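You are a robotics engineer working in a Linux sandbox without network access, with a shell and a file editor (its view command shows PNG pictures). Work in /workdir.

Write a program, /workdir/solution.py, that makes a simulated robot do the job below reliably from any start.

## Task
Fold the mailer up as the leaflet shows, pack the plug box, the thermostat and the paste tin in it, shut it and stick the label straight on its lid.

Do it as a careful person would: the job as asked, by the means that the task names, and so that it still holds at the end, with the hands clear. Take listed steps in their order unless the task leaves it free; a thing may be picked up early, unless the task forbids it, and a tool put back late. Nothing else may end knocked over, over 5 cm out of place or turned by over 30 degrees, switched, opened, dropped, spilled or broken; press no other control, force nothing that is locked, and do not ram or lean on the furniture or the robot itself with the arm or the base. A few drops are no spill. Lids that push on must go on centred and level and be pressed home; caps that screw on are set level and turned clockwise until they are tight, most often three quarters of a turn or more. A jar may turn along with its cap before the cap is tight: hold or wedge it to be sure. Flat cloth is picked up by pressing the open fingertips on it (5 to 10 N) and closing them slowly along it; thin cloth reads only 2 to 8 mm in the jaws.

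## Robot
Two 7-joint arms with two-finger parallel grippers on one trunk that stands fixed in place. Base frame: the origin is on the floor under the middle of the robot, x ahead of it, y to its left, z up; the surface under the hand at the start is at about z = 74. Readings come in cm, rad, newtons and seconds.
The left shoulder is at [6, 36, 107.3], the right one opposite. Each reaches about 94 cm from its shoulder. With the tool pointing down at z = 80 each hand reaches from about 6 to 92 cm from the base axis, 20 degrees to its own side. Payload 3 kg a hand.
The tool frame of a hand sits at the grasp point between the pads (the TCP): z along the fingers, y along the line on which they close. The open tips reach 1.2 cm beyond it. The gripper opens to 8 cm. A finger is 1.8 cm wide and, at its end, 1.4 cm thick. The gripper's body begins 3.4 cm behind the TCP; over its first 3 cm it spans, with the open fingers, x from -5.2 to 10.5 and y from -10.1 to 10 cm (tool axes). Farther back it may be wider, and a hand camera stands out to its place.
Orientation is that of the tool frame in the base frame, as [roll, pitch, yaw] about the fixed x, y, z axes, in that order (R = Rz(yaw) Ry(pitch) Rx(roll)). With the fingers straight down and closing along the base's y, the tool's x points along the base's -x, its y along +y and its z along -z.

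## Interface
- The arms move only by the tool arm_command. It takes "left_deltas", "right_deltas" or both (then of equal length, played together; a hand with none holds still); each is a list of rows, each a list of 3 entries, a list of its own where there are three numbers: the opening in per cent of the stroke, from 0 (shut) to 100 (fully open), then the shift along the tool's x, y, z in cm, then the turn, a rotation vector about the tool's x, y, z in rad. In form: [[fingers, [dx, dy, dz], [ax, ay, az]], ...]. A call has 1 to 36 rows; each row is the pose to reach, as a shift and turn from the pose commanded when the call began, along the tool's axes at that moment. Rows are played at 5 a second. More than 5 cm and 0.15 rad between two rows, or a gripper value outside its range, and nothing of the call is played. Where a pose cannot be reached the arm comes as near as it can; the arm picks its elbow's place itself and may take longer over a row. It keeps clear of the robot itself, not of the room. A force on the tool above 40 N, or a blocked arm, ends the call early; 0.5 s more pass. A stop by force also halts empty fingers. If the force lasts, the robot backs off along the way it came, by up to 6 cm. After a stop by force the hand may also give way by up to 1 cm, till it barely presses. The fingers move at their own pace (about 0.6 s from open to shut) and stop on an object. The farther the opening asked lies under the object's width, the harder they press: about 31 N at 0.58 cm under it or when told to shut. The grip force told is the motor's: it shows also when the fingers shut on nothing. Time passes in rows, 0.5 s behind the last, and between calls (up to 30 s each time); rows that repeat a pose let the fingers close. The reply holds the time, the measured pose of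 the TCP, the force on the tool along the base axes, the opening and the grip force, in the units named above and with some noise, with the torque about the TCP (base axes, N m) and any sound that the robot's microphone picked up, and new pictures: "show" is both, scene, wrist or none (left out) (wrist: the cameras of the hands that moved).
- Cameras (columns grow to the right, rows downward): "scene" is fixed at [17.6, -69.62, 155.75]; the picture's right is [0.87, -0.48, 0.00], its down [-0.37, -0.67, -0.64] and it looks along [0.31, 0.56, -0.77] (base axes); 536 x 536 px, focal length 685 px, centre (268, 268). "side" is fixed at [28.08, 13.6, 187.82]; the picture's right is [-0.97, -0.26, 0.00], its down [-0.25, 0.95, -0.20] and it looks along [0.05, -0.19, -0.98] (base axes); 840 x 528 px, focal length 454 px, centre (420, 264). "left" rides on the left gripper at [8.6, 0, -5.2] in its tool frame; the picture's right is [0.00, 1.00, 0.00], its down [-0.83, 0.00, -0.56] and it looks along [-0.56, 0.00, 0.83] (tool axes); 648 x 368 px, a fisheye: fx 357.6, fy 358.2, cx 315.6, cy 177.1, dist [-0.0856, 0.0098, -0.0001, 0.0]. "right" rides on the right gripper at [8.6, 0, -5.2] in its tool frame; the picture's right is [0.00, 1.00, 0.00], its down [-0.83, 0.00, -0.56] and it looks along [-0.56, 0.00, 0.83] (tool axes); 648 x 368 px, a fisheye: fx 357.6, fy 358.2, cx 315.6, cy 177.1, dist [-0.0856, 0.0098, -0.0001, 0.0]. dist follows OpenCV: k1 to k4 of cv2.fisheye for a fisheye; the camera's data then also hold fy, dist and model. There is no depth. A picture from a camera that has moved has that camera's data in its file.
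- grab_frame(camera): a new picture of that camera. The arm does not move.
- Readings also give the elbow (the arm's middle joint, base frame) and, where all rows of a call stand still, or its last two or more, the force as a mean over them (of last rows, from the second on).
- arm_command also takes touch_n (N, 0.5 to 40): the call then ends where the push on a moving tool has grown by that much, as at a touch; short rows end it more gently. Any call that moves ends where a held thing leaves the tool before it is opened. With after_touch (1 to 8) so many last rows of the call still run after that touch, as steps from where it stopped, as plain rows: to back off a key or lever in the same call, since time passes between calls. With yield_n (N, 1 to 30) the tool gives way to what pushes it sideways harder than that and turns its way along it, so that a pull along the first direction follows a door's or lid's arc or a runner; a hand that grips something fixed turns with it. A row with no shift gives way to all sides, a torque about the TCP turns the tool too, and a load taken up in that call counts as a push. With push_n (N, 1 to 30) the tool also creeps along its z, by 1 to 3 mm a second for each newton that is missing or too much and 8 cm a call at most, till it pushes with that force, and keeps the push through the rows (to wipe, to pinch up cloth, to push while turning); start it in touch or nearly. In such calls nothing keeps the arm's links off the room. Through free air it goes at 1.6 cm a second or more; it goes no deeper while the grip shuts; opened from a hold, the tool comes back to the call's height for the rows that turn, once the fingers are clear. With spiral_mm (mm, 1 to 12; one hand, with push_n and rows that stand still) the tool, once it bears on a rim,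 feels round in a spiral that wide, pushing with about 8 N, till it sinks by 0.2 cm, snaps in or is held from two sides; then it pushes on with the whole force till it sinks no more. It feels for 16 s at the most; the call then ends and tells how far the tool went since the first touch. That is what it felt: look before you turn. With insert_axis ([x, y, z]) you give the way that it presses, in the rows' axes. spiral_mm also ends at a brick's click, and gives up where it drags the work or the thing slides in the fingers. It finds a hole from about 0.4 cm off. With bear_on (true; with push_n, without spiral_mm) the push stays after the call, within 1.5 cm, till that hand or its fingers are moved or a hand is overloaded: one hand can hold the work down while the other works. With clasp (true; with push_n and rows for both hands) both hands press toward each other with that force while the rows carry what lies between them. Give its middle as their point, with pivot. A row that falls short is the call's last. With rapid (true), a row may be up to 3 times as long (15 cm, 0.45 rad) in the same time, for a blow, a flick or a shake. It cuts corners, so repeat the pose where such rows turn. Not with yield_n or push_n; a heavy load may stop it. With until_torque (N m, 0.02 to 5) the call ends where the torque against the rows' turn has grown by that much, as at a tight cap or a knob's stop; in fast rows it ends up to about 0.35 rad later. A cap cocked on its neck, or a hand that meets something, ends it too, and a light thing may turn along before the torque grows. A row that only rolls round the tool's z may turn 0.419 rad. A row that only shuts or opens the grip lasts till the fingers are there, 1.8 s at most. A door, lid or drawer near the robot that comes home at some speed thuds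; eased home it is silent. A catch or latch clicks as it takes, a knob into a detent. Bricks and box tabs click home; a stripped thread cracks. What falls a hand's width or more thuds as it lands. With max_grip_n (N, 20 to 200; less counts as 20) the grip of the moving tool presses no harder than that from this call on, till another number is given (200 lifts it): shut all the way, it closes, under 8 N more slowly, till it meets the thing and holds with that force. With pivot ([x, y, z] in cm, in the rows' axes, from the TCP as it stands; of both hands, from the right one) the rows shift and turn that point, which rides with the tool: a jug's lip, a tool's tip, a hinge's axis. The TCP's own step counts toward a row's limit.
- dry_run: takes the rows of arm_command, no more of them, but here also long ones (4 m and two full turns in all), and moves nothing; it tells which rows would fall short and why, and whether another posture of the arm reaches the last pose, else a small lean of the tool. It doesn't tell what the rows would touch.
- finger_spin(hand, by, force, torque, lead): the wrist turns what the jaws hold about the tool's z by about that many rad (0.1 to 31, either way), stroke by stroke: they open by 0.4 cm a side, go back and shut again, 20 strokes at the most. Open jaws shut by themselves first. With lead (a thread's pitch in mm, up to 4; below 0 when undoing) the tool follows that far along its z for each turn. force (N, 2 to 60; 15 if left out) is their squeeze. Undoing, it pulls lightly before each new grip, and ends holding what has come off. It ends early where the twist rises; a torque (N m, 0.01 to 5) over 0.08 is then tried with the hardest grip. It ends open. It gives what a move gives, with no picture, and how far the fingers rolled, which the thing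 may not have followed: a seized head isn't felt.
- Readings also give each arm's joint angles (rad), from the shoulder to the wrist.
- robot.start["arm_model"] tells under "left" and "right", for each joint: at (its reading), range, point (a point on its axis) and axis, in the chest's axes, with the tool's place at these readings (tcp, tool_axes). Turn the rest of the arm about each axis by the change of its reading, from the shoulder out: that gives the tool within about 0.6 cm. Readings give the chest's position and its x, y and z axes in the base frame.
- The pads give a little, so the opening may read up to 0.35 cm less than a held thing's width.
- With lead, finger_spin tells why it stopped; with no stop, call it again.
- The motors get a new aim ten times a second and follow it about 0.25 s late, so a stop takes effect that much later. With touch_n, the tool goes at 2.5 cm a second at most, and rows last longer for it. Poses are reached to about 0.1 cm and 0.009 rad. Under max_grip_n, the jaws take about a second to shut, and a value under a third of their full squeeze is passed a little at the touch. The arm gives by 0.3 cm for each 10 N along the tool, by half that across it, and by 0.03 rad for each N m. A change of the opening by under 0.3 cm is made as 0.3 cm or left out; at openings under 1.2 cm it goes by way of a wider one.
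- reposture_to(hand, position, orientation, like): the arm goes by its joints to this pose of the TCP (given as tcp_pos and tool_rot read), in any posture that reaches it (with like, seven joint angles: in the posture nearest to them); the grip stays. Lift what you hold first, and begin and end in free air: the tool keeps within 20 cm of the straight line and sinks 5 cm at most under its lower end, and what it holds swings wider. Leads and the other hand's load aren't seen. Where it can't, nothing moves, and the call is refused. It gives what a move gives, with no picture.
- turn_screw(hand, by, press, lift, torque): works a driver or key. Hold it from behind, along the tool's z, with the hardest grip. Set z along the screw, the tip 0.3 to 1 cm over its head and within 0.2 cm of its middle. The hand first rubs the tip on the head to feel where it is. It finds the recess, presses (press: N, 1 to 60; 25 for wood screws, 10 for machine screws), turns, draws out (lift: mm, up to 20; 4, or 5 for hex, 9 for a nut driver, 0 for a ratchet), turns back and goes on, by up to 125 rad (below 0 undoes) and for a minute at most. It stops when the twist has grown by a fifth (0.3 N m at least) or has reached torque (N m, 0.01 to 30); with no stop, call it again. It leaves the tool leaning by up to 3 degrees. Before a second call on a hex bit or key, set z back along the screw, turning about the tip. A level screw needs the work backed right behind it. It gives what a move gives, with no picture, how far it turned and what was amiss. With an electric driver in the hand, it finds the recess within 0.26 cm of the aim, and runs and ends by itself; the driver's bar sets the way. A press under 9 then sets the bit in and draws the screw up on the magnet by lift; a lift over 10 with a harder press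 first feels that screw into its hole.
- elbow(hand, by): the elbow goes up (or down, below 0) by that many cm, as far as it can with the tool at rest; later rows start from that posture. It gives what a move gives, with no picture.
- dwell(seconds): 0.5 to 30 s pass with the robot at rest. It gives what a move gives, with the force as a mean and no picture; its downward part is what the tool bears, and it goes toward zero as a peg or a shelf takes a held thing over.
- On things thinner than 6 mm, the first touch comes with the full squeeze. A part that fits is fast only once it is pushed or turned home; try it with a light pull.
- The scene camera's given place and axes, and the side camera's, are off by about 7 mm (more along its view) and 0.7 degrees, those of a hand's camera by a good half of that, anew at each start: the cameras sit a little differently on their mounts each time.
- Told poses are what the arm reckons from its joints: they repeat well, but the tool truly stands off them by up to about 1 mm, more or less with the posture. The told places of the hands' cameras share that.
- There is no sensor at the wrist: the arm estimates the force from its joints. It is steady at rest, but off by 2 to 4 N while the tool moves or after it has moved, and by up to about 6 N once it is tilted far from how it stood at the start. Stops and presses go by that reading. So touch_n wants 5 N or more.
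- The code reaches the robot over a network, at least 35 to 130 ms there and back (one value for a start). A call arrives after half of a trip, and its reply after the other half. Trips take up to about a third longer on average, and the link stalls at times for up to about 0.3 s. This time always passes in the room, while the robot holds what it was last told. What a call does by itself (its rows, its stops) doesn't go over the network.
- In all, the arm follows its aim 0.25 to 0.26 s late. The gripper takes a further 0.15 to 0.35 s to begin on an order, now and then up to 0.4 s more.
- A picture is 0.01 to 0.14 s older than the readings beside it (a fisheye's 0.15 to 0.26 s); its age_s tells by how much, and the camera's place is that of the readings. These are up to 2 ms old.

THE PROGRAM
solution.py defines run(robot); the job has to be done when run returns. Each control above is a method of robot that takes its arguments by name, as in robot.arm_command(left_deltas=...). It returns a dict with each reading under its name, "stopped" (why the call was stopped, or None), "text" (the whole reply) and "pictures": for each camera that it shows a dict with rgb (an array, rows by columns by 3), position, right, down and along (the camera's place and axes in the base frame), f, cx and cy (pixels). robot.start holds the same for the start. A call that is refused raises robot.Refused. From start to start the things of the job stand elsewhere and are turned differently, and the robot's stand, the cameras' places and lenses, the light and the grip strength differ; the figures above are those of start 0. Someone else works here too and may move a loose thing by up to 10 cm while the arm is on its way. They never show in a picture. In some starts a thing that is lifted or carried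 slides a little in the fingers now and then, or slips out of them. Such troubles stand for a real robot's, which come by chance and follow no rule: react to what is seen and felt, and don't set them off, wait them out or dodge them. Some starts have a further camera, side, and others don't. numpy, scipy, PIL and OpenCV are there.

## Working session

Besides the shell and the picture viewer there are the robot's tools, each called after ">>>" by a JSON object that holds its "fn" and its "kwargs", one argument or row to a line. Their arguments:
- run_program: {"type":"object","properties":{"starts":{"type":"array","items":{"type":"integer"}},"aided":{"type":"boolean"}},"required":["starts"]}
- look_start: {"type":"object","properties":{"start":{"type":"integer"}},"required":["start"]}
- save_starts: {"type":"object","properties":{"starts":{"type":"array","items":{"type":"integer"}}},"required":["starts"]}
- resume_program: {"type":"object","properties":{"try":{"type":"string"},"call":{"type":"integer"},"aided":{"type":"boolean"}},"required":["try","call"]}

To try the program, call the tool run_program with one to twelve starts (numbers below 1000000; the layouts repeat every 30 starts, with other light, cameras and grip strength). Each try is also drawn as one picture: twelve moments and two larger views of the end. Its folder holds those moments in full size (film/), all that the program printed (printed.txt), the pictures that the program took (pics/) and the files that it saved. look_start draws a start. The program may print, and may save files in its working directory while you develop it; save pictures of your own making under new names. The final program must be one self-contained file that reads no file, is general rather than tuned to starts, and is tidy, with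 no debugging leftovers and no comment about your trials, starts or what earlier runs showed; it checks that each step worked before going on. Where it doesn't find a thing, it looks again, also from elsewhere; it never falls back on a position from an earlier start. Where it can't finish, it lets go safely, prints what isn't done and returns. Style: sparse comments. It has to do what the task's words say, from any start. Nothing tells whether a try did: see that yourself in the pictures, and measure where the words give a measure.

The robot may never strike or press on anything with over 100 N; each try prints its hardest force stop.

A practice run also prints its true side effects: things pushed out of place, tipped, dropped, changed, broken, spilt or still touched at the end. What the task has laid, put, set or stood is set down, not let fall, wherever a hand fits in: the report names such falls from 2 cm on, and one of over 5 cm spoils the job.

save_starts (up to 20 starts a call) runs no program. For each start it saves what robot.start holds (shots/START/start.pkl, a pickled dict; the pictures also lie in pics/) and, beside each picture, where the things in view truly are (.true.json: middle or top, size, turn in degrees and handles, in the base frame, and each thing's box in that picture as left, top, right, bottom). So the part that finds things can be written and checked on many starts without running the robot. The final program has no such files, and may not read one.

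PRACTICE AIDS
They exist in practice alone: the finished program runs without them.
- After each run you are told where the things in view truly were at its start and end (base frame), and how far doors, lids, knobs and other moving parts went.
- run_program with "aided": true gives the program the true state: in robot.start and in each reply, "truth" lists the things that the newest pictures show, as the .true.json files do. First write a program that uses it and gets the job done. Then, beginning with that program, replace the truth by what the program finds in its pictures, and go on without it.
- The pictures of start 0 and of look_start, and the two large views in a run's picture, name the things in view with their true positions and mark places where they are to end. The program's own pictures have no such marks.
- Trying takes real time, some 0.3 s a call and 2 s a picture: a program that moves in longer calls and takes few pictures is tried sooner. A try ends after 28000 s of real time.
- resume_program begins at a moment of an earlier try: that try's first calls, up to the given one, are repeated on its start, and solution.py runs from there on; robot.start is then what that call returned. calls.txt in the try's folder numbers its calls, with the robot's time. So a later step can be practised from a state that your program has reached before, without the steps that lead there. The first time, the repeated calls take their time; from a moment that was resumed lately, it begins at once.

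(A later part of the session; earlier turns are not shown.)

```bash
cd /workdir; sed -n 401,800p src/e_job.py
```

```text
    def pin_walls(self, hand):
        """Sinks astride the front wall: one finger keeps it upright, the palm's far end holds the back wall's ear down."""
        def astride(z):
            pad = vec(7.5, -HALF_Y - 0.25, z)
            return turn(EZ, -11, pad) @ turn(EX, -4, pad) @ tool(pad, -EZ, EX, at=(0, 1.2, 0)), 30

        self.rig.go(hand, self.placed(hand, [astride(6), astride(4.3)]), step=0.5)
        self.rig.bear(hand, 25)
        self.holder, self.folds['front'] = None, 87
        self.note('pinned', ['back', 'front'])

    def hold_box(self, hand, x=6.9, y=-5.7, pitch=0):
        """Bears on a finished side wall with the palm, the fingers astride the front wall or ahead of it."""
        down = vec(0, -sin(pitch), -cos(pitch))
        way = self.placed(hand, [(tool(vec(x, y, z + 10 * sin(pitch)), down, EX), 30) for z in (9, 4.1)])
        self.rig.travel(hand, [T for T, _ in way], 90, 30, spread=True)
        self.rig.go(hand, way, step=0.8)
        self.rig.bear(hand, 25)

    def hold_rim(self, hand):
        """Bears on a side wall's outer edge with one fingertip, clear of the lid's way."""
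        T = tool(vec(HALF_X + CARD / 2, -3, WALL + CARD), vec(-sin(25), 0, -cos(25)), EX, at=(-0.2, -4.7, TIP))
        way = self.placed(hand, [(shift(2, 0, 5) @ T, 100), (shift(0, 0, 0.5) @ T, 100), (shift(0, 0, -0.1) @ T, 100)])
        self.rig.travel(hand, [T for T, _ in way], 92, 100, spread=True)
        self.rig.go(hand, way[:2], step=1)
        self.rig.go(hand, way[2:], step=0.1)
        self.rig.bear(hand, 20)

    # ------------------------------------------------------------ folding; card springs back, so it is bent past its place

    def set_front(self):
        rig, hand, other = self.rig, self.holder, OTHER[self.holder]
        x = abs(self.grasp[0, 3])

        def pushing(angle):
            point = apply(front_at(angle), (x, -HALF_Y - 5.3, 0))
            return tool(point, vec(-sin(10), 0, -cos(10)), EX, at=(0, 1.2, TIP)), 30

        self.bend_front(90)
        self.hold_down(other, self.box @ mirrored(presser(8.6, 3.5, 60), SIDE[other]))
        rig.go(hand, self.placed(hand, [pushing(90)]), step=0.2)
        rig.go(hand, self.placed(hand, map(pushing, span(90, 147, 3))))
        rig.wait(8)
        rig.go(hand, self.placed(hand, map(pushing, span(147, 72, 6))))
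        self.grasp, self.folds['front'] = pinch(hand), 84
        rig.go(hand, [(self.front_pose(84), 20)], step=0.3)
        held = self.pinch_card(hand)
        rig.rest(other)
        if not held:
            self.let_go(hand)
            self.hold_front(hand)

    def fold_front_ear(self, hand):
        rig, way = self.rig, []
        self.bend_front(90)
        for angle in span(-12, 143, 6):
            R = leaning(-10, np.interp(angle, (-12, 139), (20, 28)), np.interp(angle, (-12, 139), (-100, -90)))
            way.append((against(R, 'right front ear', (13.4, -10.3), {'front': 90, 'right front ear': angle}), 0))
        way = self.placed(hand, way)
        rig.travel(hand, [shift(0, 0, 7) @ way[0][0]] + [T for T, _ in way], 92, 0)
        rig.go(hand, way, step=1)
        rig.wait(5)
        rig.go(hand, way[:-14:-1])
        rig.go(hand, [shift(0, 0, 7) @ rig.aim[hand]])
        self.folds[hand + ' front ear'] = 81

    def scoop_up(self, hand, way, height):
        """Lifts the mailer's front, gets a finger under the edge at which the way begins, and goes along the way."""
        rig, way = self.rig, self.placed(hand, way)
        outside = self.outward(hand, 3) @ way[0][0]
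        rig.travel(hand, [shift(0, 0, 6) @ outside, outside] + [T for T, _ in way], 92, 100)
        down = rig.aim[self.holder]
        rig.go(self.holder, [shift(0, 0, height) @ self.front_pose(84)], step=1)
        rig.go(hand, [outside], step=1.5)
        rig.go(hand, way[:1], step=0.6)
        rig.go(self.holder, [down], step=0.6)
        rig.go(hand, way, step=1)
        return way

    def fold_back_ear(self, hand):
        way = self.scoop_up(hand, map(ear_scoop, span(23, 140, 6)), 7)
        self.rig.wait(5)
        self.rig.go(hand, way[:-14:-1])
        self.rig.go(hand, [shift(0, 0, 5) @ self.rig.aim[hand]])
        self.folds[hand + ' back ear'] = 81

    def lift_side(self, hand):
        """Creases a side flap so that it stands off the table and can be taken up later."""
        way = self.scoop_up(hand, map(side_scoop, span(9.5, 65, 5)), 4.5)
        self.rig.go(hand, way[:1:-1])
        self.rig.go(hand, [self.outward(hand, 2) @ self.rig.aim[hand]])
        self.folds[hand + ' outer'] = 22

    def raise_back(self, hand):
        """Pulls the back wall up by its ear, which turns between the pads."""
        way = self.take_panel(hand, [back_ear_pinch(a) for a in span(0, 90, 3)], 35, 22)
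        self.rig.go(hand, way[:21])
        level = [shift(0, 0, way[20][0][2, 3] - T[2, 3]) @ T for T, _ in way[20:]]
        self.rig.push(hand, level + level[-1:] * 8, 20, -EZ, bear_on=True)
        self.folds['back'] = 88

    def roll_side(self, hand):
        """Raises a side flap and curls it over the ears."""
        rig = self.rig
        lift = self.placed(hand, [side_scoop(a, -1) for a in span(9.5, 88, 5)])
        roll = self.placed(hand, through(curl, CURL, 6))
        outside, before = self.outward(hand, 2.5) @ lift[0][0], self.outward(hand, 3) @ roll[0][0]
        aside = self.outward(hand, 14) @ shift(0, 0, 3) @ lift[-1][0]
        later = [before] + [T for T, _ in roll + self.placed(hand, [astride_side(8.8, 3.95, 0, -7), astride_side(8.9, 3, 0)])]
        rig.travel(hand, [shift(0, 0, 8) @ outside, outside] + [T for T, _ in lift] + [aside] + later, 96, 100)
        rig.go(hand, [outside] + lift, step=1)
        rig.wait(3)
        rig.go(hand, [(aside, 0)], step=2)
        rig.prepare(hand, later)
        rig.go(hand, [before])
        rig.go(hand, roll, step=1)
        self.note('curled', [hand + ' outer', hand + ' top', hand + ' inner', 'front', 'back'])
        self.latch_side(hand)
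        self.folds.update({f'{hand} {part}': 90 for part in ('outer', 'top', 'inner', 'front ear', 'back ear')}, front=89, back=89)

    def latch_side(self, hand):
        """Squeezes and rocks the double wall till its tabs slip into their slots, and presses them home with the palm."""
        rig = self.rig

        def astride(*key):
            return self.placed(hand, [astride_side(*key)])

        rig.heard = ''
        for _ in range(4):
            rig.go(hand, astride(8.7, 3.95, 28), step=0.2)
            rig.grip(hand, 0, max_grip_n=200)
            for _ in range(3):
                rig.go(hand, astride(8.8, 3.95, 0, 6) + astride(8.8, 3.95, 0, -7), angle=1.5)
                if rig.width(hand) < 1.15:
                    break
            rig.grip(hand, 20)
            rig.go(hand, astride(8.9, 3.55, 20), step=0.1, angle=2)
            rig.grip(hand, 0)
            rig.grip(hand, 20)
            rig.go(hand, astride(8.95, 2.7, 20) * 3, step=0.06)
            self.note('pressed', [hand + ' outer', hand + ' top', hand + ' inner'])
            if 'click' in rig.heard:
                return rig.go(hand, astride(8.95, 9, 35), step=1)
        raise Failed(f'the {hand} wall did not click home')

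    def fold_wing(self, hand):
        rig, roll = self.rig, [wing_pinch(a) for a in span(0, 100, 6)]
        self.hold_box(OTHER[hand], 9, -11, 4)
        self.locate(hand)
        way = self.take_panel(hand, roll + [wing_push(a) for a in span(100, 154, 4)], 45, 20, 103)
        roll, push = way[:len(roll)], way[len(roll):]
        rig.go(hand, roll)
        rig.go(hand, push, step=0.5)
        self.note('over', ['lid', hand + ' wing'])
        rig.wait(10)
        rig.go(hand, push[::-1] + [self.outward(hand, 1.8) @ push[0][0]], step=1)
        rig.go(hand, [back_off(rig.aim[hand], 5)])
        self.folds[hand + ' wing'] = 88
        rig.rest(hand)
        self.unhand(OTHER[hand])

    def fold_tuck(self, hand):
        """Creases the tuck flap, but leaves it spring enough to hold the lid shut."""
        rig, bend = self.rig, through(tuck_pinch, [(0, 0), (-24, 40)])
        self.hold_box(OTHER[hand], 9, -11, 4)
        self.locate(hand)
        way = self.take_panel(hand, bend + through(tuck_press, [(-8, 28), (-20, 65), (-28, 100), (-32, 122)]), 60, 20, 104)
        bend, press = way[:len(bend)], way[len(bend):]
        rig.go(hand, bend)
        rig.wait(2)
        rig.grip(hand, 100)
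        rig.go(hand, [shift(0, 0, 1.5) @ press[0][0]] + press, step=0.5)
        self.note('over', ['lid', 'tuck'])
        rig.go(hand, press[:6:-1] + [shift(-3 * self.box[:3, 1] + 3 * EZ) @ press[7][0]], step=0.7)
        rig.go(hand, [shift(0, 0, 7) @ rig.aim[hand]])
        self.folds.update(tuck=66, lid=-12)
        rig.rest(hand)
        self.unhand(OTHER[hand])

    def tuck_in(self, hand):
        """Lowers the lid, squeezes the tuck flap under it past the front wall's edge, and pushes it down."""
        rig, lid = self.rig, self.folds['lid']
        self.hold_rim(OTHER[hand])
        self.locate(hand)
        lower = through(lid_back, [(min(lid - 8, 36), 2.3), (38, 2.3), (45, 5)], 8)
        enter = through(lid_front, TUCK_IN)
        sink = [with_pad(tool(vec(0, 0, 0), -EZ, EX), EY, 0, vec(2.5, 1, z), 100) for z in (8, 7)]
        lower, enter, sink = (self.placed(hand, way) for way in (lower, enter, sink))
        rig.travel(hand, [back_off(lower[0][0], 5)] + [T for T, _ in lower + enter + sink], 103, 100)
        if rig.touch(hand, lower, 0.6, 16):
            raise Failed('a wing is in the way of the lid')
        self.note('45', ['lid', 'tuck', 'back'])
        rig.go(hand, enter[:6], step=0.3, angle=2, max_grip_n=200)
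        self.note('49', ['lid', 'tuck', 'back'])
        rig.go(hand, enter[5:11], step=0.3, angle=2)
        self.note('55', ['lid', 'tuck', 'back'])
        rig.go(hand, enter[10:16], step=0.3, angle=2)
        self.note('61', ['lid', 'tuck', 'back'])
        rig.go(hand, enter[15:], step=0.3, angle=2)
        self.note('71', ['lid', 'tuck', 'back'])
        rig.go(hand, sink, step=0.2)
        self.note('down', ['lid', 'tuck'])
        rig.go(hand, [shift(0, 0, 8) @ rig.aim[hand]], step=1)
        self.folds.update({'lid': 90, 'tuck': 90, 'left wing': 90, 'right wing': 90})
        self.unhand(OTHER[hand])

    def press_lid(self, hand):
        """Holds the lid down till its crease has set."""
        way = self.placed(hand, [(tool(vec(0, -3.5, z), -EZ, EX), 0) for z in (13, 8.2)])
        self.rig.travel(hand, [T for T, _ in way], 88, 0)
        self.rig.go(hand, way, step=0.3)
        self.rig.bear(hand, 12)
        self.rig.wait(15)
        self.note('pressed', ['lid', 'tuck'])
        self.rig.relax(hand)
        self.folds['lid'] = 90

    def see_lid(self, hand):
        view = self.locate(hand, 90, 48, -5)
        self.folds['lid'] = fold_seen(view, self.box, self.folds, 'lid')
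        self.tell('lid seen %d' % self.folds['lid'])
        return view

    # ------------------------------------------------------------ the label

    def find_label(self):
        for _ in range(4):
            view, here = self.look('right', self.label[:3, 3], 150, 20, 24), self.label[:2, 3]
            score, seen = spot('label', view, here - 13, here + 13)
            self.label = (seen if score > 0.6 else self.search('label', 'right', here)) @ shift(0, 0, FEEDER_TOP)
            if score > 0.6 and np.linalg.norm(self.label[:2, 3] - here) < 4:
                return self.rig.rest('right', 58)
        raise Failed('the label was not found')

    def reach_label(self):
        """Takes a hand to the label, in a grip that lets its arm go on to the lid. Returns the hand and its ways."""
        choices = []
        for grip, hand in product(LABEL_GRIPS, HANDS[::-1]):
            ways = label_ways(hand, self.label, self.box @ LABEL_PLACE, *grip)
            poses = [T for way in ways for T, _ in way]
            choices.append((self.rig.route(hand, poses, 95, True)[0] + 0.2 * len(choices), hand, ways, poses))
            if min(cost for cost, *_ in choices) < 0.5 + 0.2 * len(choices):
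                break
        _, hand, ways, poses = min(choices, key=lambda choice: choice[0])
        self.tell('grips %s %s' % (hand, np.array([choice[0] for choice in choices])))
        self.rig.travel(hand, poses, 95, ways.under[0][1], spread=True)
        return hand, ways

    def take_label(self):
        """Bends up the tab that juts out of the feeder, pinches it and peels the label off."""
        rig = self.rig
        for _ in range(3):
            self.find_label()
            hand, ways = self.reach_label()
            rig.go(hand, ways.under, step=0.5)
            rig.go(hand, ways.scoop, step=0.2)
            rig.grip(hand, 0, max_grip_n=20)
            rig.grip(hand, 0, max_grip_n=200)
            self.tell('hard', self.label)
            if rig.width(hand) < 0.3:
                rig.go(hand, ways.peel, step=0.5)
                return hand, ways
            rig.go(hand, (ways.under + ways.scoop)[::-1], step=0.3)
            rig.rest(hand)
        raise Failed('could not take the label')

    def lay_label(self, hand, ways):
        """Lands the label's far end, rolls the rest down, and lets go while the other hand pins it."""
        rig, other, L = self.rig, OTHER[hand], self.box @ LABEL_PLACE
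        rig.go(hand, ways.lay[:1], step=2.5)
        rig.wait(1.5)
        self.tell('above', L)
        rig.go(hand, ways.lay[1:], step=0.3)
        d = vec(cos(150), sin(150), 0)
        pin = L @ mirrored(tool(vec(-2.6, 3.9, 0), -d * sin(35) - EZ * cos(35), d, at=(0.9, 0, TIP)), SIDE[hand])
        aside = self.outward(other, 12) @ shift(0, 0, 8) @ pin
        rig.travel(other, [aside, shift(0, 0, 1) @ pin], 92, 0)
        rig.go(other, [shift(0, 0, 1) @ pin], step=1.5)
        rig.go(other, [shift(0, 0, -0.3) @ pin], step=0.1)
        rig.grip(hand, 25)
        rig.go(hand, ways.leave[:-1], step=0.3)
        self.tell('free', L)
        rig.go(other, [shift(0, 0, 2) @ pin, aside], step=1.5)
        rig.rest(other)
        rig.go(hand, ways.leave[-1:])
        rig.rest(hand)

    def press_label(self, L):
        rig = self.rig
        spots = [L @ tool(vec(x, y * LABEL_PART, 0), -EZ, EX, at=(0, 0, TIP)) for y in (0, -1, 1) for x in (0, -2.4, 2.4)]
        rig.travel('right', [shift(0, 0, 3) @ spots[0]] + spots, 90, 0)
        for T in spots:
            rig.go('right', [shift(0, 0, 1) @ T], step=1.5)
            rig.go('right', [shift(0, 0, z) @ T for z in (-0.3, -0.3, -0.3, -0.3, 0.2, 0.6, 1)], step=0.2)
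        self.tell('pressed', self.box @ LABEL_PLACE)
        rig.go('right', [shift(0, 0, 6) @ rig.aim['right']])

    def label_on_lid(self):
        """The label's pose in the mailer's frame, or None."""
        score, pose = spot('stuck label', self.locate('right'), self.box[:2, 3] - 5, self.box[:2, 3] + 5)
        pose = inv(self.box) @ pose
        self.tell('stuck %.2f %s %.1f' % (score, pose[:2, 3], wrap(yaw_of(pose), 180)))
        return shift(*pose[:2, 3], WALL + CARD) @ turn(EZ, wrap(yaw_of(pose), 180)) if score > 0.5 else None

    # ------------------------------------------------------------ the steps of the job

    def fold_up(self):
        for _ in range(3):
            place = self.lay_out()
            self.take_front('right')
            if self.holder:
                break
            self.find_blank()
        else:
            raise Failed('could not take up the front wall')
        self.slide(place)
        self.locate('left')
        self.set_front()
        for hand in HANDS:
            if self.holder == hand:
                self.change_hands()
            self.locate(hand)
            self.fold(self.fold_front_ear, hand, hand + ' front ear', 50)
            self.fold(self.fold_back_ear, hand, hand + ' back ear', 55)
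            self.fold(self.lift_side, hand, hand + ' outer', 10)
        self.raise_back('right')
        self.pin_walls('left')
        self.let_go('right')
        if fold_seen(self.locate('right'), self.box, self.folds, 'back') < 75:
            raise Failed('the back wall does not stand')
        self.roll_side('right')
        self.unhand('right')
        self.unhand('left')
        self.locate('right')
        self.hold_box('right')
        self.locate('left')
        self.roll_side('left')
        self.unhand('left')
        self.unhand('right')

    def fill(self):
        self.locate('left')
        for name in ITEMS:
            for _ in range(5):
                self.pack(name)
                if self.holds(self.locate('left'), name):
                    break
            else:
                raise Failed(f'the {name} is not in the mailer')
            del self.items[name]

    def shut(self):
        self.fold(self.fold_wing, 'right', 'right wing', 55, 150)
        self.fold(self.fold_wing, 'left', 'left wing', 55, 150)
        self.fold(self.fold_tuck, 'left', 'tuck', 35)
        for _ in range(3):
            self.tuck_in('left')
            self.see_lid('left')
            if self.folds['lid'] > 64:
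                break
        for _ in range(4 * (self.folds['lid'] > 64)):
            self.press_lid('left')
            self.see_lid('left')
            if self.folds['lid'] > 85:
                return self.rig.rest('left')
        raise Failed('the lid does not stay shut')

    def stick(self):
        for _ in range(3):
            self.lay_label(*self.take_label())
            label = self.label_on_lid()
            if label is not None:
                break
        else:
            raise Failed('the label is not on the lid')
        self.press_label(self.box @ label)
        self.see_lid('right')
        self.rig.rest('right')
        if abs(yaw_of(label)) > 5:
            raise Failed('the label is askew')
        if self.folds['lid'] <= 85:
            raise Failed('the lid has come up again')

    def withdraw(self):
        """Sets down an item that is still held, lets go of everything and takes the hands clear."""
        rig = self.rig
        for hand in HANDS:
            with suppress(Failed, rig.robot.Refused):
                T = rig.aim[hand] = rig.pose(hand)
                if not rig.opening[hand] and rig.width(hand) > 1.5:
                    rig.touch(hand, [shift(0, 0, TABLE + 2 - T[2, 3]) @ T], 0.5, 10)
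                rig.grip(hand, min(100, 12.5 * (rig.width(hand) + 1.5)))
                rig.go(hand, [back_off(rig.aim[hand], 6)], step=1.5, slack=6)
        for hand in HANDS:
            with suppress(Failed, rig.robot.Refused):
                rig.rest(hand)
```

```bash
cd /workdir; cat src/d_plan.py; cat dev/aid.py dev/q1.py
```

```text
# ---------------------------------------------------------------- tool poses, for the mailer's right side

def pinch(hand, x=7.4, lean=10):
    """The tool pose that holds the flat front wall by its edge, in the mailer's frame."""
    return mirrored(tool(vec(x, -HALF_Y - 5.9, CARD / 2), vec(-sin(lean), cos(lean), 0), EX), SIDE[hand])


def front_at(angle):
    return turn(-EX, angle, PANELS['front'][1])


def presser(x, y, azimuth):
    """Fingertips on the flat card, the hand leaning over toward its camera."""
    d = vec(cos(azimuth), sin(azimuth), 0)
    return tool(vec(x, y, CARD), -d * sin(20) - EZ * cos(20), d, at=(0.9, 0, TIP))


def fork(x, y, z, lean, opening, finger=1):
    """Fingers side by side along x, leaning outward, with the end of the outer (1) or inner (-1) pad at that point."""
    return tool(vec(x, y, z), vec(-sin(lean), 0, -cos(lean)), -EY, at=(0, -finger * opening / 25, TIP)), opening


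def scoop(hinge, length, y, angle, lean, opening, swing=0, lap=1.3):
    """The fork with its outer pad under the edge of a panel that stands at this angle."""
    edge = vec(hinge, y, CARD / 2) + length * vec(cos(angle), 0, sin(angle)) + CARD / 2 * vec(sin(angle), 0, -cos(angle))
    along = max(angle, 90 - lean)
    tip = edge - lap * vec(cos(along), 0, sin(along))
    return turn(EZ, swing, tip) @ fork(*tip, lean, opening)[0], opening


def side_scoop(angle, y=0):
    return scoop(HALF_X, 13.57, y, angle, np.interp(angle, (60, 88), (40, 30)), np.interp(angle, (60, 88), (100, 55)))


def ear_scoop(angle):
    return scoop(9, 5.7, 9.4, angle, np.interp(angle, (50, 139), (40, 20)), np.interp(angle, (50, 110), (100, 40)),
                 np.interp(angle, (30, 80), (12, 0)))


def curl(outer, top, inner, lean, opening, reach):
    """The fork with its inner fingertip on the inner wall, `reach` from the crease, while the flap is folded that far."""
    F = panel_frames({'right outer': outer, 'right top': top, 'right inner': inner})['right inner']
    pad = apply(F, (16.52 + reach, -1, 0))
    pad -= F[:3, 2] * max(0, -1.45 * vec(cos(lean), 0, -sin(lean)) @ F[:3, 2])
    return fork(*pad, lean, opening, -1)


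CURL = [(40, 3, 3, 40, 0, 3.4), (70, 5, 5, 35, 0, 3.4), (91, 20, 8, 32, 30, 3.4), (91, 55, 10, 28, 80, 3.5),
        (91, 85, 12, 24, 85, 3.8), (91, 92, 25, 18, 72, 4.1), (91, 95, 42, 10, 58, 4.3), (91, 92, 62, 3, 40, 4.1),
        (91, 85, 85, 0, 28, 4.0)]


def astride_side(x, z, opening, lean=0):
    return tool(vec(x, -1, z), vec(-sin(lean), 0, -cos(lean)), -EY), opening


def back_ear_pinch(angle):
    """The tool on the back ear while the back wall stands at this angle."""
    F = panel_frames({'back': angle, 'right back ear': np.interp(angle, (40, 70), (82, 92))})['right back ear']
    lean, normal = np.interp(angle, (0, 45), (5, -13)), F[:3, 2]
    z = vec(0, -sin(lean), -cos(lean))
    z -= normal * (z @ normal)
    return tool(apply(F, (13.0, 11.0, CARD / 2)), z, np.cross(normal, z)), 0


def lid_part(name, lid=0, wing=0, tuck=0):
    return panel_frames({'back': 89, 'lid': lid, 'right wing': wing, 'tuck': tuck})[name]


def with_pad(R, side, corner, point, opening):
    """The tool, turned by R, with a corner at the end of one pad (the one toward `side`) at that point."""
    at = (corner, np.sign(R[:3, 1] @ side) * opening / 25, TIP)
    return tool(point, R[:3, 2], R[:3, 0], at=at), opening


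def wing_pinch(angle):
    return lid_part('right wing', wing=angle) @ tool(vec(12.4, 21.3, CARD / 2), vec(-sin(20), -cos(20), 0), EX), 0


def wing_push(angle):
    point = apply(lid_part('right wing', wing=angle), (np.interp(angle, (100, 135), (11.1, 12.8)), 20.5, 0))
    return with_pad(wing_pinch(np.interp(angle, (100, 135), (100, 92)))[0], EX, -0.9, point, 70)


def tuck_pinch(lid, tuck):
    return lid_part('tuck', lid, tuck=tuck) @ tool(vec(4.5, 28.3, CARD / 2), vec(-sin(10), -cos(10), 0), EX), 0


def tuck_press(lid, tuck):
    """The tuck flap's edge in the corner between the palm and the front finger."""
    R = turn(EX, np.clip(lid + tuck - 90, 0, 15)) @ tool(vec(0, 0, 0), -EZ, EX)
    return tool(apply(lid_part('tuck', lid, tuck=tuck), (4.5, 30.5, 0)), R[:3, 2], EX, at=(0, 4.1, -3.4)), 100


def on_lid(lid, behind):
    return apply(lid_part('lid', lid), (2.5, 24.63 - behind, 0))


def lid_back(lid, behind):
    """The open fork with its rear fingertip on the lid, that far behind the tuck flap's crease."""
    return with_pad(turn(EX, -19) @ tool(vec(0, 0, 0), -EZ, EX), EY, 0, on_lid(lid, behind), 100)


def lid_front(lid, tuck, behind, ahead):
    """The fork astride that crease, with one fingertip on the lid and one on the tuck flap."""
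    across = on_lid(lid, behind) - apply(lid_part('tuck', lid, tuck=tuck), (2.5, 24.63 + ahead, 0))
    R = tool(vec(0, 0, 0), np.cross(across, EX), EX)
    return with_pad(R, EY, 0, on_lid(lid, behind), min(100, 12.5 * np.linalg.norm(across)))


TUCK_IN = [(45, 62, 5, 3.9), (49, 90, 5.2, 3.9), (55, 113, 5.4, 3.9), (61, 114, 5.9, 3.8), (71, 103, 6.8, 3.3)]


def through(pose, keys, parts=5):
    keys = np.array(keys, float)
    return [pose(*(np.interp(t, range(len(keys)), k) for k in keys.T)) for t in span(0, len(keys) - 1, 1 / parts)]


def label_fork(tab, slope, roll, opening=0):
    """In the label's frame: the fork with its near pad, at this slope, under the edge of the tab at this angle."""
    z = vec(0, cos(slope), -sin(slope))
    R = tool(vec(0, 0, 0), z, EX) @ turn(EY, -roll)
    edge = vec(2, -0.15 - LABEL_PART * (0.5 + cos(tab)), LABEL_PART * sin(tab))
    return tool(edge + 0.2 * z, R[:3, 2], R[:3, 0], at=(0, opening / 25, (TIP + HEEL) / 2)), opening


def label_ways(hand, feeder, lid, slope, roll):
    """A hand's ways to get under the tab, scoop it up, peel the label off, lay it on the lid and leave it."""
    def held(offsets, tab=70):
        return [(shift(0, *offset) @ label_fork(tab, tab, roll)[0], 0) for offset in offsets]

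    scoop_tab = [label_fork(a, slope, roll, np.interp(a, (20, slope), (slope + 35, 18))) for a in span(0, slope, 3)]
    start, opening = scoop_tab[0]
    under = [(shift(0, y, z) @ start, opening) for y, z in ((-1.5, 3), (-1.5, -2.3 * cos(slope)), (0, -2.3 * cos(slope)))]
    peel = held([(1.5, 3)], slope + 5) + held([(4, 12)])
    lay = held([(5.5, 12), (5.5, 6.3), (3.2, 5.4), (1.2, 3), (0.3, 1.2), (0, 0.1)])
    leave = [(T, 25) for T, _ in held([(-1.5, 1), (-3.5, 6), (8, 14)])]
    return LabelWays(*([(frame @ mirrored(T, SIDE[hand]), opening) for T, opening in way]
                       for frame, way in zip((feeder, feeder, feeder, lid, lid), (under, scoop_tab, peel, lay, leave))))


LabelWays = namedtuple('LabelWays', 'under scoop peel lay leave')
LABEL_GRIPS = (50, 20), (50, 40), (56, 50), (62, 55)
LABEL_PART, LABEL_PLACE = 3.8, shift(2, 0.16, WALL + CARD)

# The height and the width at which an item is gripped, the hand's lean, and where the hand lets it go in the mailer.
Item = namedtuple('Item', 'height width lean place')
ITEMS = {'plug box': Item(2.2, 4.5, 0, vec(-3.2, 0.3, 3.65)), 'paste tin': Item(2.9, 4.85, 10, vec(3, 2, 4.3)),
         'thermostat': Item(3.05, 5.1, 0, vec(1.5, -2.85, 3.6))}


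# ---------------------------------------------------------------- making room

FREE_DEPTH, OVERHANG = 46, 3.5
MIDDLE = vec(0, 6.5, 0)
FEEDER_TOP = 7.5
FEEDER = np.array([((-6, -3.3, -FEEDER_TOP), (6, 8.5, 0)), ((-4.2, -5.9, -1), (4.2, 0, 0.2))])
BLANK = np.vstack([outer_face(name, 1.5) for name in PANELS])


def blank_at(x, y, yaw):
    return on_table(x, y, yaw) @ shift(-MIDDLE)


def blank_place(box):
    return np.r_[apply(box, MIDDLE)[:2], yaw_of(box)]


def blank_way(first, last, step, angle):
    count = max(np.linalg.norm((last - first)[:2]) / step, abs(last[2] - first[2]) / angle)
    return np.linspace(first, last, int(count) + 2)[1:]


def gap_to_feeder(label, points):
    return box_distance(apply(inv(label), points), FEEDER).min()


def swept_beside(box, hand):
    """Points of the room that a hand takes up while it gets under the flaps on its side."""
    poses = [shift(3, 0, 0) @ side_scoop(9.5, y)[0] for y in (-1, 0)] + [shift(3, 0, 0) @ ear_scoop(23)[0], side_scoop(30)[0]]
    return np.vstack([apply(box @ mirrored(T, SIDE[hand]), HAND) for T in poses])


def footprint(name, place, fingers=False):
    """Circles (x, y, r) that cover an item and, if asked, the open fingers beside it."""
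    circles = [(0, y, 2.6) for y in ((-3.2, 0, 3.2) if name == 'plug box' else (0,))] + [(x, 0, 1.2) for x in (-4.8, 4.8)] * fingers
    return np.array([(*apply(place, (x, y, 0))[:2], r) for x, y, r in circles])


def work_place(near, label):
    """Where the mailer is folded: square to the robot, with room for the right hand beside the feeder."""
    x = min(near + 15, max(52, near + 10))
    for y in range(7, 31):
        box = on_table(x, y, -90)
        if gap_to_feeder(label, np.vstack([swept_beside(box, 'right'), apply(box, BLANK)])) > 2:
            return box
    raise Failed('no room to fold the mailer')


def drag_plan(box, near, y, label):
    """Places (x, y, yaw) by way of which the blank gets its front wall over the table's edge without hitting anything."""
    first = blank_place(box)
    turned = wrap(-90 - first[2])
    margin = min(1.5, gap_to_feeder(label, apply(box, BLANK)) - 0.2)
    depth = max(near + FREE_DEPTH, apply(box, BLANK)[:, 0].max() + 0.2)
    x = near + HALF_Y + WALL - OVERHANG + MIDDLE[1]
    plans = []
    for aside in range(0, 20, 2):
        for swing in (turned, turned - 360 * np.sign(turned)):
            last = vec(x, y + aside, first[2] + swing)
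            clear = np.r_[x + 1, last[1], first[2]]
            for stops in ([], [clear], [np.r_[first[0], first[1] + 6, first[2]], clear]):
                plans.append((aside + abs(swing) / 12 + 2 * len(stops), [first] + stops + [last]))
    for _, stops in sorted(plans, key=lambda plan: plan[0]):
        legs = list(zip(stops, stops[1:]))
        swept = np.vstack([apply(blank_at(*p), BLANK) for leg in legs for p in blank_way(*leg, 2, 5)])
        if swept[:, 0].max() < depth and gap_to_feeder(label, swept) > margin:
            return [p for leg in legs for p in blank_way(*leg, 24, 45)], swept
    raise Failed('no room to turn the blank')


def drag_holds(first, last, label):
    """Choices of where both hands press on the blank, in its frame, to drag it from one place to another."""
    across = turn(EZ, -(first[2] + last[2]) / 2)[:3, 1]
    along = np.cross(across, EZ)
    ring = 1.8 * np.array([vec(cos(a), sin(a), 0) for a in range(0, 360, 45)])
    for a, b in sorted(((a, b) for a in range(-2, 14) for b in range(-8, 9, 2)), key=lambda ab: np.hypot(*ab)):
        points = {h: MIDDLE + (a - 12.2 * SIDE[h]) * across + b * along for h in HANDS}
        holds = {h: tool(points[h], -EZ, -SIDE[h] * across, at=(0, 0, TIP)) for h in HANDS}
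        on_card = all(np.linalg.norm(BLANK - p, axis=1).min() < 1 for h in HANDS for p in points[h] + ring)
        if on_card and all(gap_to_feeder(label, apply(blank_at(*p) @ holds['right'], HAND)) > 1.5
                           for p in np.linspace(first, last, 6)):
            yield holds


# ---------------------------------------------------------------- dev aids
np.set_printoptions(suppress=True, precision=2, linewidth=200)
NAMES = {'front': 'front wall', 'back': 'back wall', 'lid': 'lid', 'tuck': 'tuck flap'}
for _s in HANDS:
    NAMES.update({f'{_s} {a}': f'{_s} {b}' for a, b in (('front ear', 'front ear'), ('back ear', 'back ear'), ('wing', 'lid wing'), ('outer', 'outer wall'), ('top', 'wall top'), ('inner', 'inner wall'))})
SOUNDS = []; LAST = {}; QUIET = []; TOFILE = []; say = print
def print(*a, **k):
    if TOFILE and not MOCK:
        with open('trace.txt', 'a') as f: say(*a, file=f, **k)
    else: say(*a, **k)
_play = Rig.play
def where(): return '/'.join([f.name for f in __import__('traceback').extract_stack() if f.name not in ('play', '_heard', 'go', 'where', '<lambda>')][-3:])
def _heard(self, *a, **k):
    if len(a) > 1: print('JOLT', ''.join(re.findall(r'(?:stopped in|out of reach).*', self.reply['text']))[:150], where())
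    try: return _play(self, *a, **k)
    except Stopped as e:
        if 'changed by' not in str(e): print('STOP', str(e)[:100], where())
        raise
    finally: SOUNDS.extend(' <%s>' % x[:70] for x in self.reply['text'].splitlines() if re.search('sound|click|hear|thud', x))
Rig.play = _heard
KNOWN = {}; MOCK = False; SIDECAM = []
def truth(rig, cams=('side',), need=()):
    T = {}
    for c in list(cams) + ['scene', 'left', 'right']:
        if c not in cams and 'mailer' in T and all('mailer ' + NAMES.get(n, '') in T or n in T for n in need): break
        if c == 'side' and c not in rig.robot.start['pictures'] and not SIDECAM: continue
        for t in rig.robot.grab_frame(camera=c)['truth']: T.setdefault(t['name'], t)
    return T
def true_box(T):
    m = T['mailer']; yaw = m['yaw']; v = 0
    for n in ('front', 'back', 'left outer', 'right outer'):
        t = T.get('mailer ' + NAMES[n])
        if t: v += complex(*t['axis'][:2]) / complex(*PANELS[n][2][:2])
    if v: yaw = np.degrees(np.angle(v))
    return on_table(*m['centre'][:2], yaw)
def true_folds(T):
    return {n: T['mailer ' + k]['now'] for n, k in NAMES.items() if 'mailer ' + k in T}
def report(rig, tag, need=(), cams=('side',), terse=False):
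    T = truth(rig, cams, need)
    if 'mailer' not in T: print(tag, true_folds(T)); return
    B = true_box(T); f = true_folds(T); KNOWN.update(f)
    ab = lambda n: ''.join(w[0] for w in n.split()).upper() if ' ' in n else n
    s = '%s: box %s %.1f z%.2f t%s |' % (tag, B[:2, 3], yaw_of(B), T['mailer']['centre'][2] - 74.15, T['mailer']['tilt'])
    s += ' '.join('%s=%.0f' % (ab(n), a) for n, a in f.items() if abs(a - LAST.get(n, 0)) > 4 or n in need); LAST.update({n: a for n, a in f.items() if abs(a - LAST.get(n, 0)) > 4})
    s += ''.join(' z%s=%.1f' % (ab(n), T['mailer ' + NAMES[n]]['centre'][2] - 74.15) for n in need if 'mailer ' + NAMES[n] in T and tag == 'tilted')
    for h in HANDS:
        p = apply(inv(B), rig.pose(h)[:3, 3])
        if np.linalg.norm(p) < 33 and h not in QUIET and not terse: s += ' | %s %s F%s w%.2f' % (h[0], p, np.round(rig.force(h) @ B[:3, :3]).astype(int), rig.width(h))
    print(s + ''.join(SOUNDS), end='' if terse else '\n'); SOUNDS.clear(); return B
def eye(at, target, down):
    a = unit(np.array(target, float) - at); return tool(np.array(at, float), a, np.cross(down, a)) @ inv(CAMERA)
class Aided(Job):
    def __init__(self, robot):
        global JOB
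        JOB = self; Job.__init__(self, robot); self.rig.strained = {h for h in HANDS if np.linalg.norm(self.rig.force(h)) > 9}
        if not MOCK: __import__('pickle').dump({k: v for k, v in robot.start.items() if k != 'pictures'}, open('resume.pkl', 'wb'))
    def note(self, tag, need=('front',)): return report(self.rig, tag, need)
    def sync(self, tag='sync', need=()):
        self.box = report(self.rig, tag, need); self.folds.update(KNOWN)
        h = getattr(self, 'holder', None)
        if h and not MOCK: self.grasp = inv(self.box @ front_at(self.folds['front'])) @ self.rig.pose(h)
        return self.box
def insist(f):
    for k in range(5):
        try: return f()
        except Stopped as e: print('insist', str(e)[:60])
VERBOSE = []
def _note(self, tag, need=('front',)):
    return report(self.rig, tag, need)
Aided.note = _note
def _tell(self, tag, F=None):
    if MOCK: return tag.startswith('grips') and setattr(self.rig.robot, 'grips', tag)
    if F is None: return print('>>', tag)
    for c in ('right', 'side', 'left', 'scene'):
        try: t = {t['name']: t for t in self.rig.robot.grab_frame(camera=c)['truth']}.get('label')
        except self.rig.robot.Refused: continue
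        if t: return print(tag, apply(inv(F), t['centre']), 'yaw %.1f' % wrap(t['yaw'] - yaw_of(F)), 'tilt', t['tilt'], np.array(t['foot_top_z']) - F[2, 3], self.rig.width('right'), self.rig.width('left'))
Aided.tell = _tell
LOG = []
def save(self, **more):
    if MOCK: return
    import pickle
    LOG.append(dict(box=self.box, folds=dict(self.folds), holder=self.holder, grasp=self.grasp, near=self.near, left=self.left, label=self.label, items=dict(self.items), clock=self.rig.reply['clock'],
                    cams={h: (c.mount, c.table) for h, c in self.cameras.items()}, aim=dict(self.rig.aim), opening=dict(self.rig.opening), strained=set(self.rig.strained), **more))
    pickle.dump(LOG, open('log.pkl', 'wb'))
def _locate(self, hand, *aim):
    before, folds = self.box, dict(self.folds)
    view = Job.locate(self, hand, *aim)
    if MOCK: return view
    share = track(view, self.box, self.folds)[0]
    T = truth(self.rig, (hand,)); tag = 'L%d' % len(LOG)
    if 'mailer' in T:
        B = report(self.rig, tag, (), (hand, 'scene'), terse=True); D = inv(B) @ self.box; M = inv(B) @ before
        print('   moved %.1f %.1f %.1f err %.2f %.2f %.1f share %.2f' % (*M[:2, 3], yaw_of(M), *D[:2, 3], yaw_of(D), share), where().split('/')[-2])
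    else: B = None; print(tag, self.box[:2, 3], yaw_of(self.box), share)
    save(self, hand=hand, lens=view.lens, blocks=view.blocks, before=before, prior=folds, true=B, known=dict(KNOWN))
    if B is not None and (np.linalg.norm(D[:2, 3]) > 0.6 or abs(yaw_of(D)) > 2.5): print('VISION OFF')
    return view
Aided.locate = _locate
_fs = fold_seen
def fold_seen(view, box, folds, name):
    if MOCK: return folds[name]
    a = _fs(view, box, folds, name); print('  seen', name, a, 'true %.0f' % KNOWN.get(name, -99)); return a
def _regain(self, hand, need=('front',)):
    B = self.sync('resume', need); self.rig.opening[hand] = 0; self.holder = hand; self.grasp = inv(B @ front_at(self.folds['front'])) @ self.rig.pose(hand)
Aided.regain = _regain
_route = Rig.route
def _routed(self, hand, way, height, spread=False):
    cost, stages = _route(self, hand, way, height, spread); w = where().split('/')
    if w[-2] == 'travel' and cost > 0.69:
        fresh = stages is not None and len(stages) == 2
        if MOCK: self.robot.log += ' [%s %s %.1f%s]' % (w[0][:9], hand[0], cost, 'F' * fresh)
        else: print('  route', w[0], hand[0], '%.1f' % cost, 'F' * fresh)
        if MOCK and __import__('os').environ.get('DUMP') == w[0] + hand[0]: __import__('pickle').dump((hand, way, height, spread, {k: v for k, v in self.reply.items() if k != 'pictures'}, self.aim, self.obstacles(), JOB.label, JOB.box), open('/tmp/dump%s.pkl' % __import__('sys').argv[1], 'wb'))
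    return cost, stages
Rig.route = _routed

def run(robot):
    J = Aided(robot); TOFILE.append(1)
    try:
        J.survey(); J.fold_up(); J.fill(); J.shut(); J.stick()
    except Failed as e:
        if MOCK: raise
        say('FAILED', str(e)[:150], [f.name for f in __import__('traceback').extract_tb(e.__traceback__)][1:]); VERBOSE.append(1); J.note('end')
    if MOCK: robot.log = '=%.0f,%.0f t%.0f' % (*J.box[:2, 3], robot.t) + ''.join(re.findall(r' \[.*?\]', robot.log))
```

```bash
cd /workdir; grep -vE '^JOLT' runs/110_start30/trace.txt | tail -22 | cut -c1-220; grep JOLT runs/110_start30/trace.txt | uniq -c | cut -c1-260 | tail -20; for s in 32 37 44; do echo == $s; tail -24 runs/110_start$s/trace.txt | cut -c1-200; done
```

```text
over: box [46.4 12. ] -88.9 z-0.05 t0 |back=86 lid=-27 tuck=120 | l [-4.45 10.89 13.69] F[-1 -2  5] w7.98 | r [  8.91 -10.64   3.39] F[ 2 -1 25] w2.31
L21: box [46.4 12. ] -88.9 z-0.05 t0 |lid=-11 tuck=62   moved 0.1 -0.1 0.5 err 0.04 0.01 0.3 share 0.98 fold
  seen tuck 64 true 62
L22: box [46.4 12. ] -88.9 z-0.05 t0 |   moved 0.0 0.0 0.3 err 0.02 0.00 0.2 share 0.98 tuck_in
45: box [46.4 12. ] -88.3 z-0.05 t0 |back=91 lid=40 tuck=67 | l [-2.48 -1.83 14.31] F[0 0 6] w8.01 | r [10.14 -7.68  7.47] F[ 2 -4 19] w7.96
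49: box [46.4 12. ] -88.3 z-0.05 t0 |back=91 lid=45 tuck=94 | l [-2.51 -1.92 12.89] F[-2 -1  4] w6.58 | r [10.15 -7.67  7.47] F[ 2 -4 19] w7.96
55: box [46.4 12. ] -88.3 z-0.05 t0 |back=91 lid=51 tuck=115 | l [-2.45 -1.91 11.59] F[-1 -2  6] w5.51 | r [10.15 -7.65  7.47] F[ 2 -4 20] w7.98
61: box [46.4 12. ] -88.3 z-0.05 t0 |back=91 lid=56 tuck=119 | l [-2.44 -1.92 10.72] F[0 0 5] w5.62 | r [10.15 -7.64  7.47] F[ 2 -4 20] w7.98
71: box [46.4 12. ] -88.3 z-0.05 t0 |back=90 lid=66 tuck=105 | l [-2.46 -2.25  9.39] F[-2 -3  6] w7.23 | r [10.16 -7.63  7.47] F[ 2 -3 19] w7.98
down: box [46.4 12. ] -88.3 z-0.05 t0 |lid=84 tuck=95 | l [-2.54 -3.    8.36] F[-1  0  6] w7.98 | r [10.14 -7.61  7.47] F[ 2 -3 19] w7.98
L23: box [46.4 12. ] -88.3 z-0.05 t0 |   moved 0.0 0.0 -0.4 err -0.08 -0.04 0.0 share 1.00 see_lid
  seen lid 90 true 84
>> lid seen 90
pressed: box [46.4 12. ] -88.3 z-0.05 t0 |lid=92 tuck=88 | l [-0.04 -3.45  7.61] F[-2  0 11] w0.00
L24 [46.39 12.06] -88.30166959760741 0.9862068965517241
  seen lid 90 true 92
>> lid seen 90
>> grips left [1.42 0.8 ]
STOP a pose was out of reach reach_label/travel/take_route
  route reach_label l 1.0 
STOP a pose was out of reach reach_label/travel/take_route
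  route reach_label l 1.0 
      1 JOLT stopped in row 2 (left hand): the force on the tool passed its limit at 40 N (the readings are from after the stop); the commanded pose is now the mea take_front/unhand/relax
      1 JOLT  set_front/pinch_card/grip
      1 JOLT  fold_up/roll_side/latch_side
      1 JOLT out of reach, approached as far as the arm can: row 6 (row 6: the arm would meet the other arm; short by 0.3 cm and 0.07 rad) reach_label/travel/take_route
      1 JOLT out of reach, approached as far as the arm can: row 1 (row 1: the arm would meet the other arm; short by 2.8 cm and 0.052 rad) reach_label/travel/take_route
    488 JOLT out of reach, approached as far as the arm can: row 1 (row 1: the arm would meet the other arm; short by 2.7 cm and 0.035 rad) reach_label/travel/take_route
== 32
45: box [50. 22.] -92.9 z-0.05 t0 |back=91 lid=40 tuck=65 | l [-2.48 -1.9  14.4 ] F[ 1 -1  2] w7.99 | r [10.06 -7.84  7.56] F[ 2 -1 20] w7.95
49: box [50. 22.] -92.9 z-0.05 t0 |back=91 lid=45 tuck=91 | l [-2.47 -2.06 12.91] F[ 1 -1 -1] w6.86 | r [10.06 -7.84  7.57] F[ 1  0 19] w7.95
55: box [50. 22.] -92.9 z-0.05 t0 |back=91 lid=52 tuck=114 | l [-2.44 -2.02 11.61] F[-2 -4  2] w5.45 | r [10.06 -7.82  7.56] F[ 1  0 19] w7.95
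61: box [50. 22.] -92.9 z-0.05 t0 |back=91 lid=56 tuck=114 | l [-2.46 -2.13 10.72] F[ 0 -2  3] w5.87 | r [10.06 -7.82  7.56] F[ 1  0 19] w7.95
71: box [50. 22.] -92.9 z-0.05 t0 |back=91 lid=65 tuck=104 | l [-2.4  -2.37  9.41] F[-2 -3  4] w7.16 | r [10.06 -7.81  7.56] F[ 1  0 19] w7.95
down: box [50. 22.] -92.9 z-0.05 t0 |lid=86 tuck=94 | l [-2.51 -3.16  8.27] F[ 1 -1  2] w7.75 | r [10.06 -7.8   7.56] F[ 1  0 19] w7.95
L23 [49.85 22.12] -93.30374989806771 1.0
  seen lid 90 true 86
>> lid seen 90
pressed: box [50. 22.] -92.9 z-0.05 t0 |lid=92 tuck=88 | l [-0.15 -3.57  7.6 ] F[-1 -4 12] w0.00
L24 [49.89 22.12] -93.32475010900491 1.0
  seen lid 90 true 92
>> lid seen 90
>> grips right [4.73 1.13 0.93]
  route reach_label r 4.9 F
hard [0.07 1.23 1.6 ] yaw 0.0 tilt 5 [0.  3.3] 0.03 0.0
above [0.19 3.88 9.9 ] yaw -0.7 tilt 75 [ 4.4 15.4] 0.03 0.0
free [ 0.21  0.08 -0.1 ] yaw 0.3 tilt 1 [-0.3  0. ] 2.05 0.0
L25 [49.84 22.03] -92.82217340700429 0.912621359223301
>> stuck 0.76 [2.07 0.1 ] 0.3
pressed [ 0.02  0.1  -0.2 ] yaw -0.2 tilt 2 [-0.4  0. ] 0.0 0.0
L26 [49.93 22.03] -92.81548899983207 0.9793103448275862
  seen lid 90 true 92
>> lid seen 90
== 37
49: box [51.1 13.9] -89.4 z-0.05 t0 |back=91 lid=45 tuck=95 | l [-2.58 -1.83 12.87] F[ 1 -1  2] w6.56 | r [10.09 -7.54  7.57] F[ 1 -3 21] w7.96
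55: box [51.1 13.9] -89.4 z-0.05 t0 |back=91 lid=51 tuck=118 | l [-2.59 -1.75 11.56] F[ 2 -2  4] w5.37 | r [10.08 -7.52  7.57] F[ 1 -2 20] w7.96
61: box [51.1 13.9] -89.4 z-0.05 t0 |back=91 lid=56 tuck=117 | l [-2.59 -1.89 10.73] F[ 1 -3  7] w5.72 | r [10.09 -7.51  7.57] F[ 1 -2 20] w7.96
71: box [51.1 13.9] -89.4 z-0.05 t0 |back=90 lid=67 tuck=105 | l [-2.61 -2.17  9.38] F[ 1 -3  7] w7.17 | r [10.06 -7.51  7.59] F[ 0 -2 20] w7.99
down: box [51.1 13.9] -89.4 z-0.05 t0 |lid=85 tuck=94 | l [-2.63 -2.93  8.31] F[ 1 -1  5] w7.96 | r [10.06 -7.5   7.58] F[ 1 -2 20] w7.99
L24 [51.18 14.09] -89.75212007484161 1.0
  seen lid 90 true 85
>> lid seen 90
pressed: box [51.1 13.9] -89.4 z-0.05 t0 |lid=92 tuck=88 | l [-0.21 -3.32  7.63] F[-1 -2 11] w0.00
L25 [51.18 14.08] -89.82757261595678 0.986013986013986
  seen lid 90 true 92
>> lid seen 90
>> grips left [2.13 0.97 2.04]
  route reach_label l 0.8 
hard [0.05 1.1  1.7 ] yaw 1.0 tilt 7 [0.  3.4] 8.01 0.04
above [ 0.09  3.76 10.1 ] yaw -0.2 tilt 75 [ 4.6 15.6] 8.01 0.04
free [ 0.28 -0.14  0.  ] yaw -4.2 tilt 1 [-0.1  0.1] 0.0 2.05
  route rest l 0.8 
L26 [51.22 14.06] -89.47875918113519 0.925531914893617
>> stuck 0.78 [ 2.14 -0.02] -3.0
pressed [ 0.26 -0.2  -0.2 ] yaw -4.5 tilt 2 [-0.4  0. ] 0.0 2.05
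L27 [51.26 14.03] -89.47592216364913 0.950354609929078
  seen lid 90 true 92
>> lid seen 90
== 44
45: box [51.6 21.2] -90.0 z-0.05 t0 |back=91 lid=40 tuck=68 | l [-2.46 -1.66 14.37] F[0 1 3] w8.00 | r [10.17 -7.37  7.46] F[ 2 -3 20] w7.92
49: box [51.6 21.2] -90.0 z-0.05 t0 |back=91 lid=44 tuck=95 | l [-2.45 -1.78 12.91] F[-1  1  2] w6.61 | r [10.17 -7.36  7.46] F[ 2 -3 20] w7.92
55: box [51.6 21.3] -89.4 z-0.05 t0 |back=91 lid=50 tuck=117 | l [-2.33 -1.66 11.6 ] F[-1  0  2] w5.57 | r [10.2  -7.45  7.46] F[ 2 -2 19] w7.95
61: box [51.6 21.3] -89.4 z-0.05 t0 |back=91 lid=55 tuck=120 | l [-2.35 -1.79 10.8 ] F[ 0 -1  5] w5.63 | r [10.2  -7.45  7.46] F[ 2 -2 19] w7.95
71: box [51.6 21.3] -89.4 z-0.05 t0 |back=91 lid=66 tuck=110 | l [-2.34 -2.06  9.42] F[ 0 -2  7] w6.93 | r [10.21 -7.44  7.45] F[ 3 -2 20] w7.95
down: box [51.6 21.3] -89.4 z-0.05 t0 |lid=85 tuck=94 | l [-2.37 -2.79  8.32] F[ 0 -1  3] w7.97 | r [10.21 -7.43  7.45] F[ 2 -2 19] w7.95
L23: box [51.6 21.3] -89.4 z-0.05 t0 |   moved 0.2 0.2 -0.7 err -0.03 0.12 -0.4 share 1.00 see_lid
  seen lid 90 true 85
>> lid seen 90
pressed: box [51.6 21.3] -89.4 z-0.05 t0 |lid=92 tuck=88 | l [-0.06 -3.29  7.66] F[-2 -2 12] w0.00
L24 [51.75 21.32] -89.74427377375606 0.9859154929577465
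  seen lid 90 true 92
>> lid seen 90
>> grips left [1.28 1.    inf]
  route reach_label l 0.8 
hard [-0.07  1.12  1.7 ] yaw 0.0 tilt 6 [0.  3.4] 8.0 0.03
above [-0.06  3.78 10.  ] yaw -0.3 tilt 75 [ 4.5 15.5] 8.0 0.03
free [ 0.02 -0.12  0.1 ] yaw -0.3 tilt 0 [0.  0.1] 0.0 2.03
L25 [51.43 21.38] -89.75109207085536 0.8823529411764706
>> stuck 0.77 [1.93 0.24] -0.7
pressed [-0.02  0.3  -0.2 ] yaw -0.2 tilt 2 [-0.4  0.1] 0.0 2.03
L26 [51.49 21.38] -89.94409476606616 0.9225352112676056
  seen lid 90 true 92
>> lid seen 90
```

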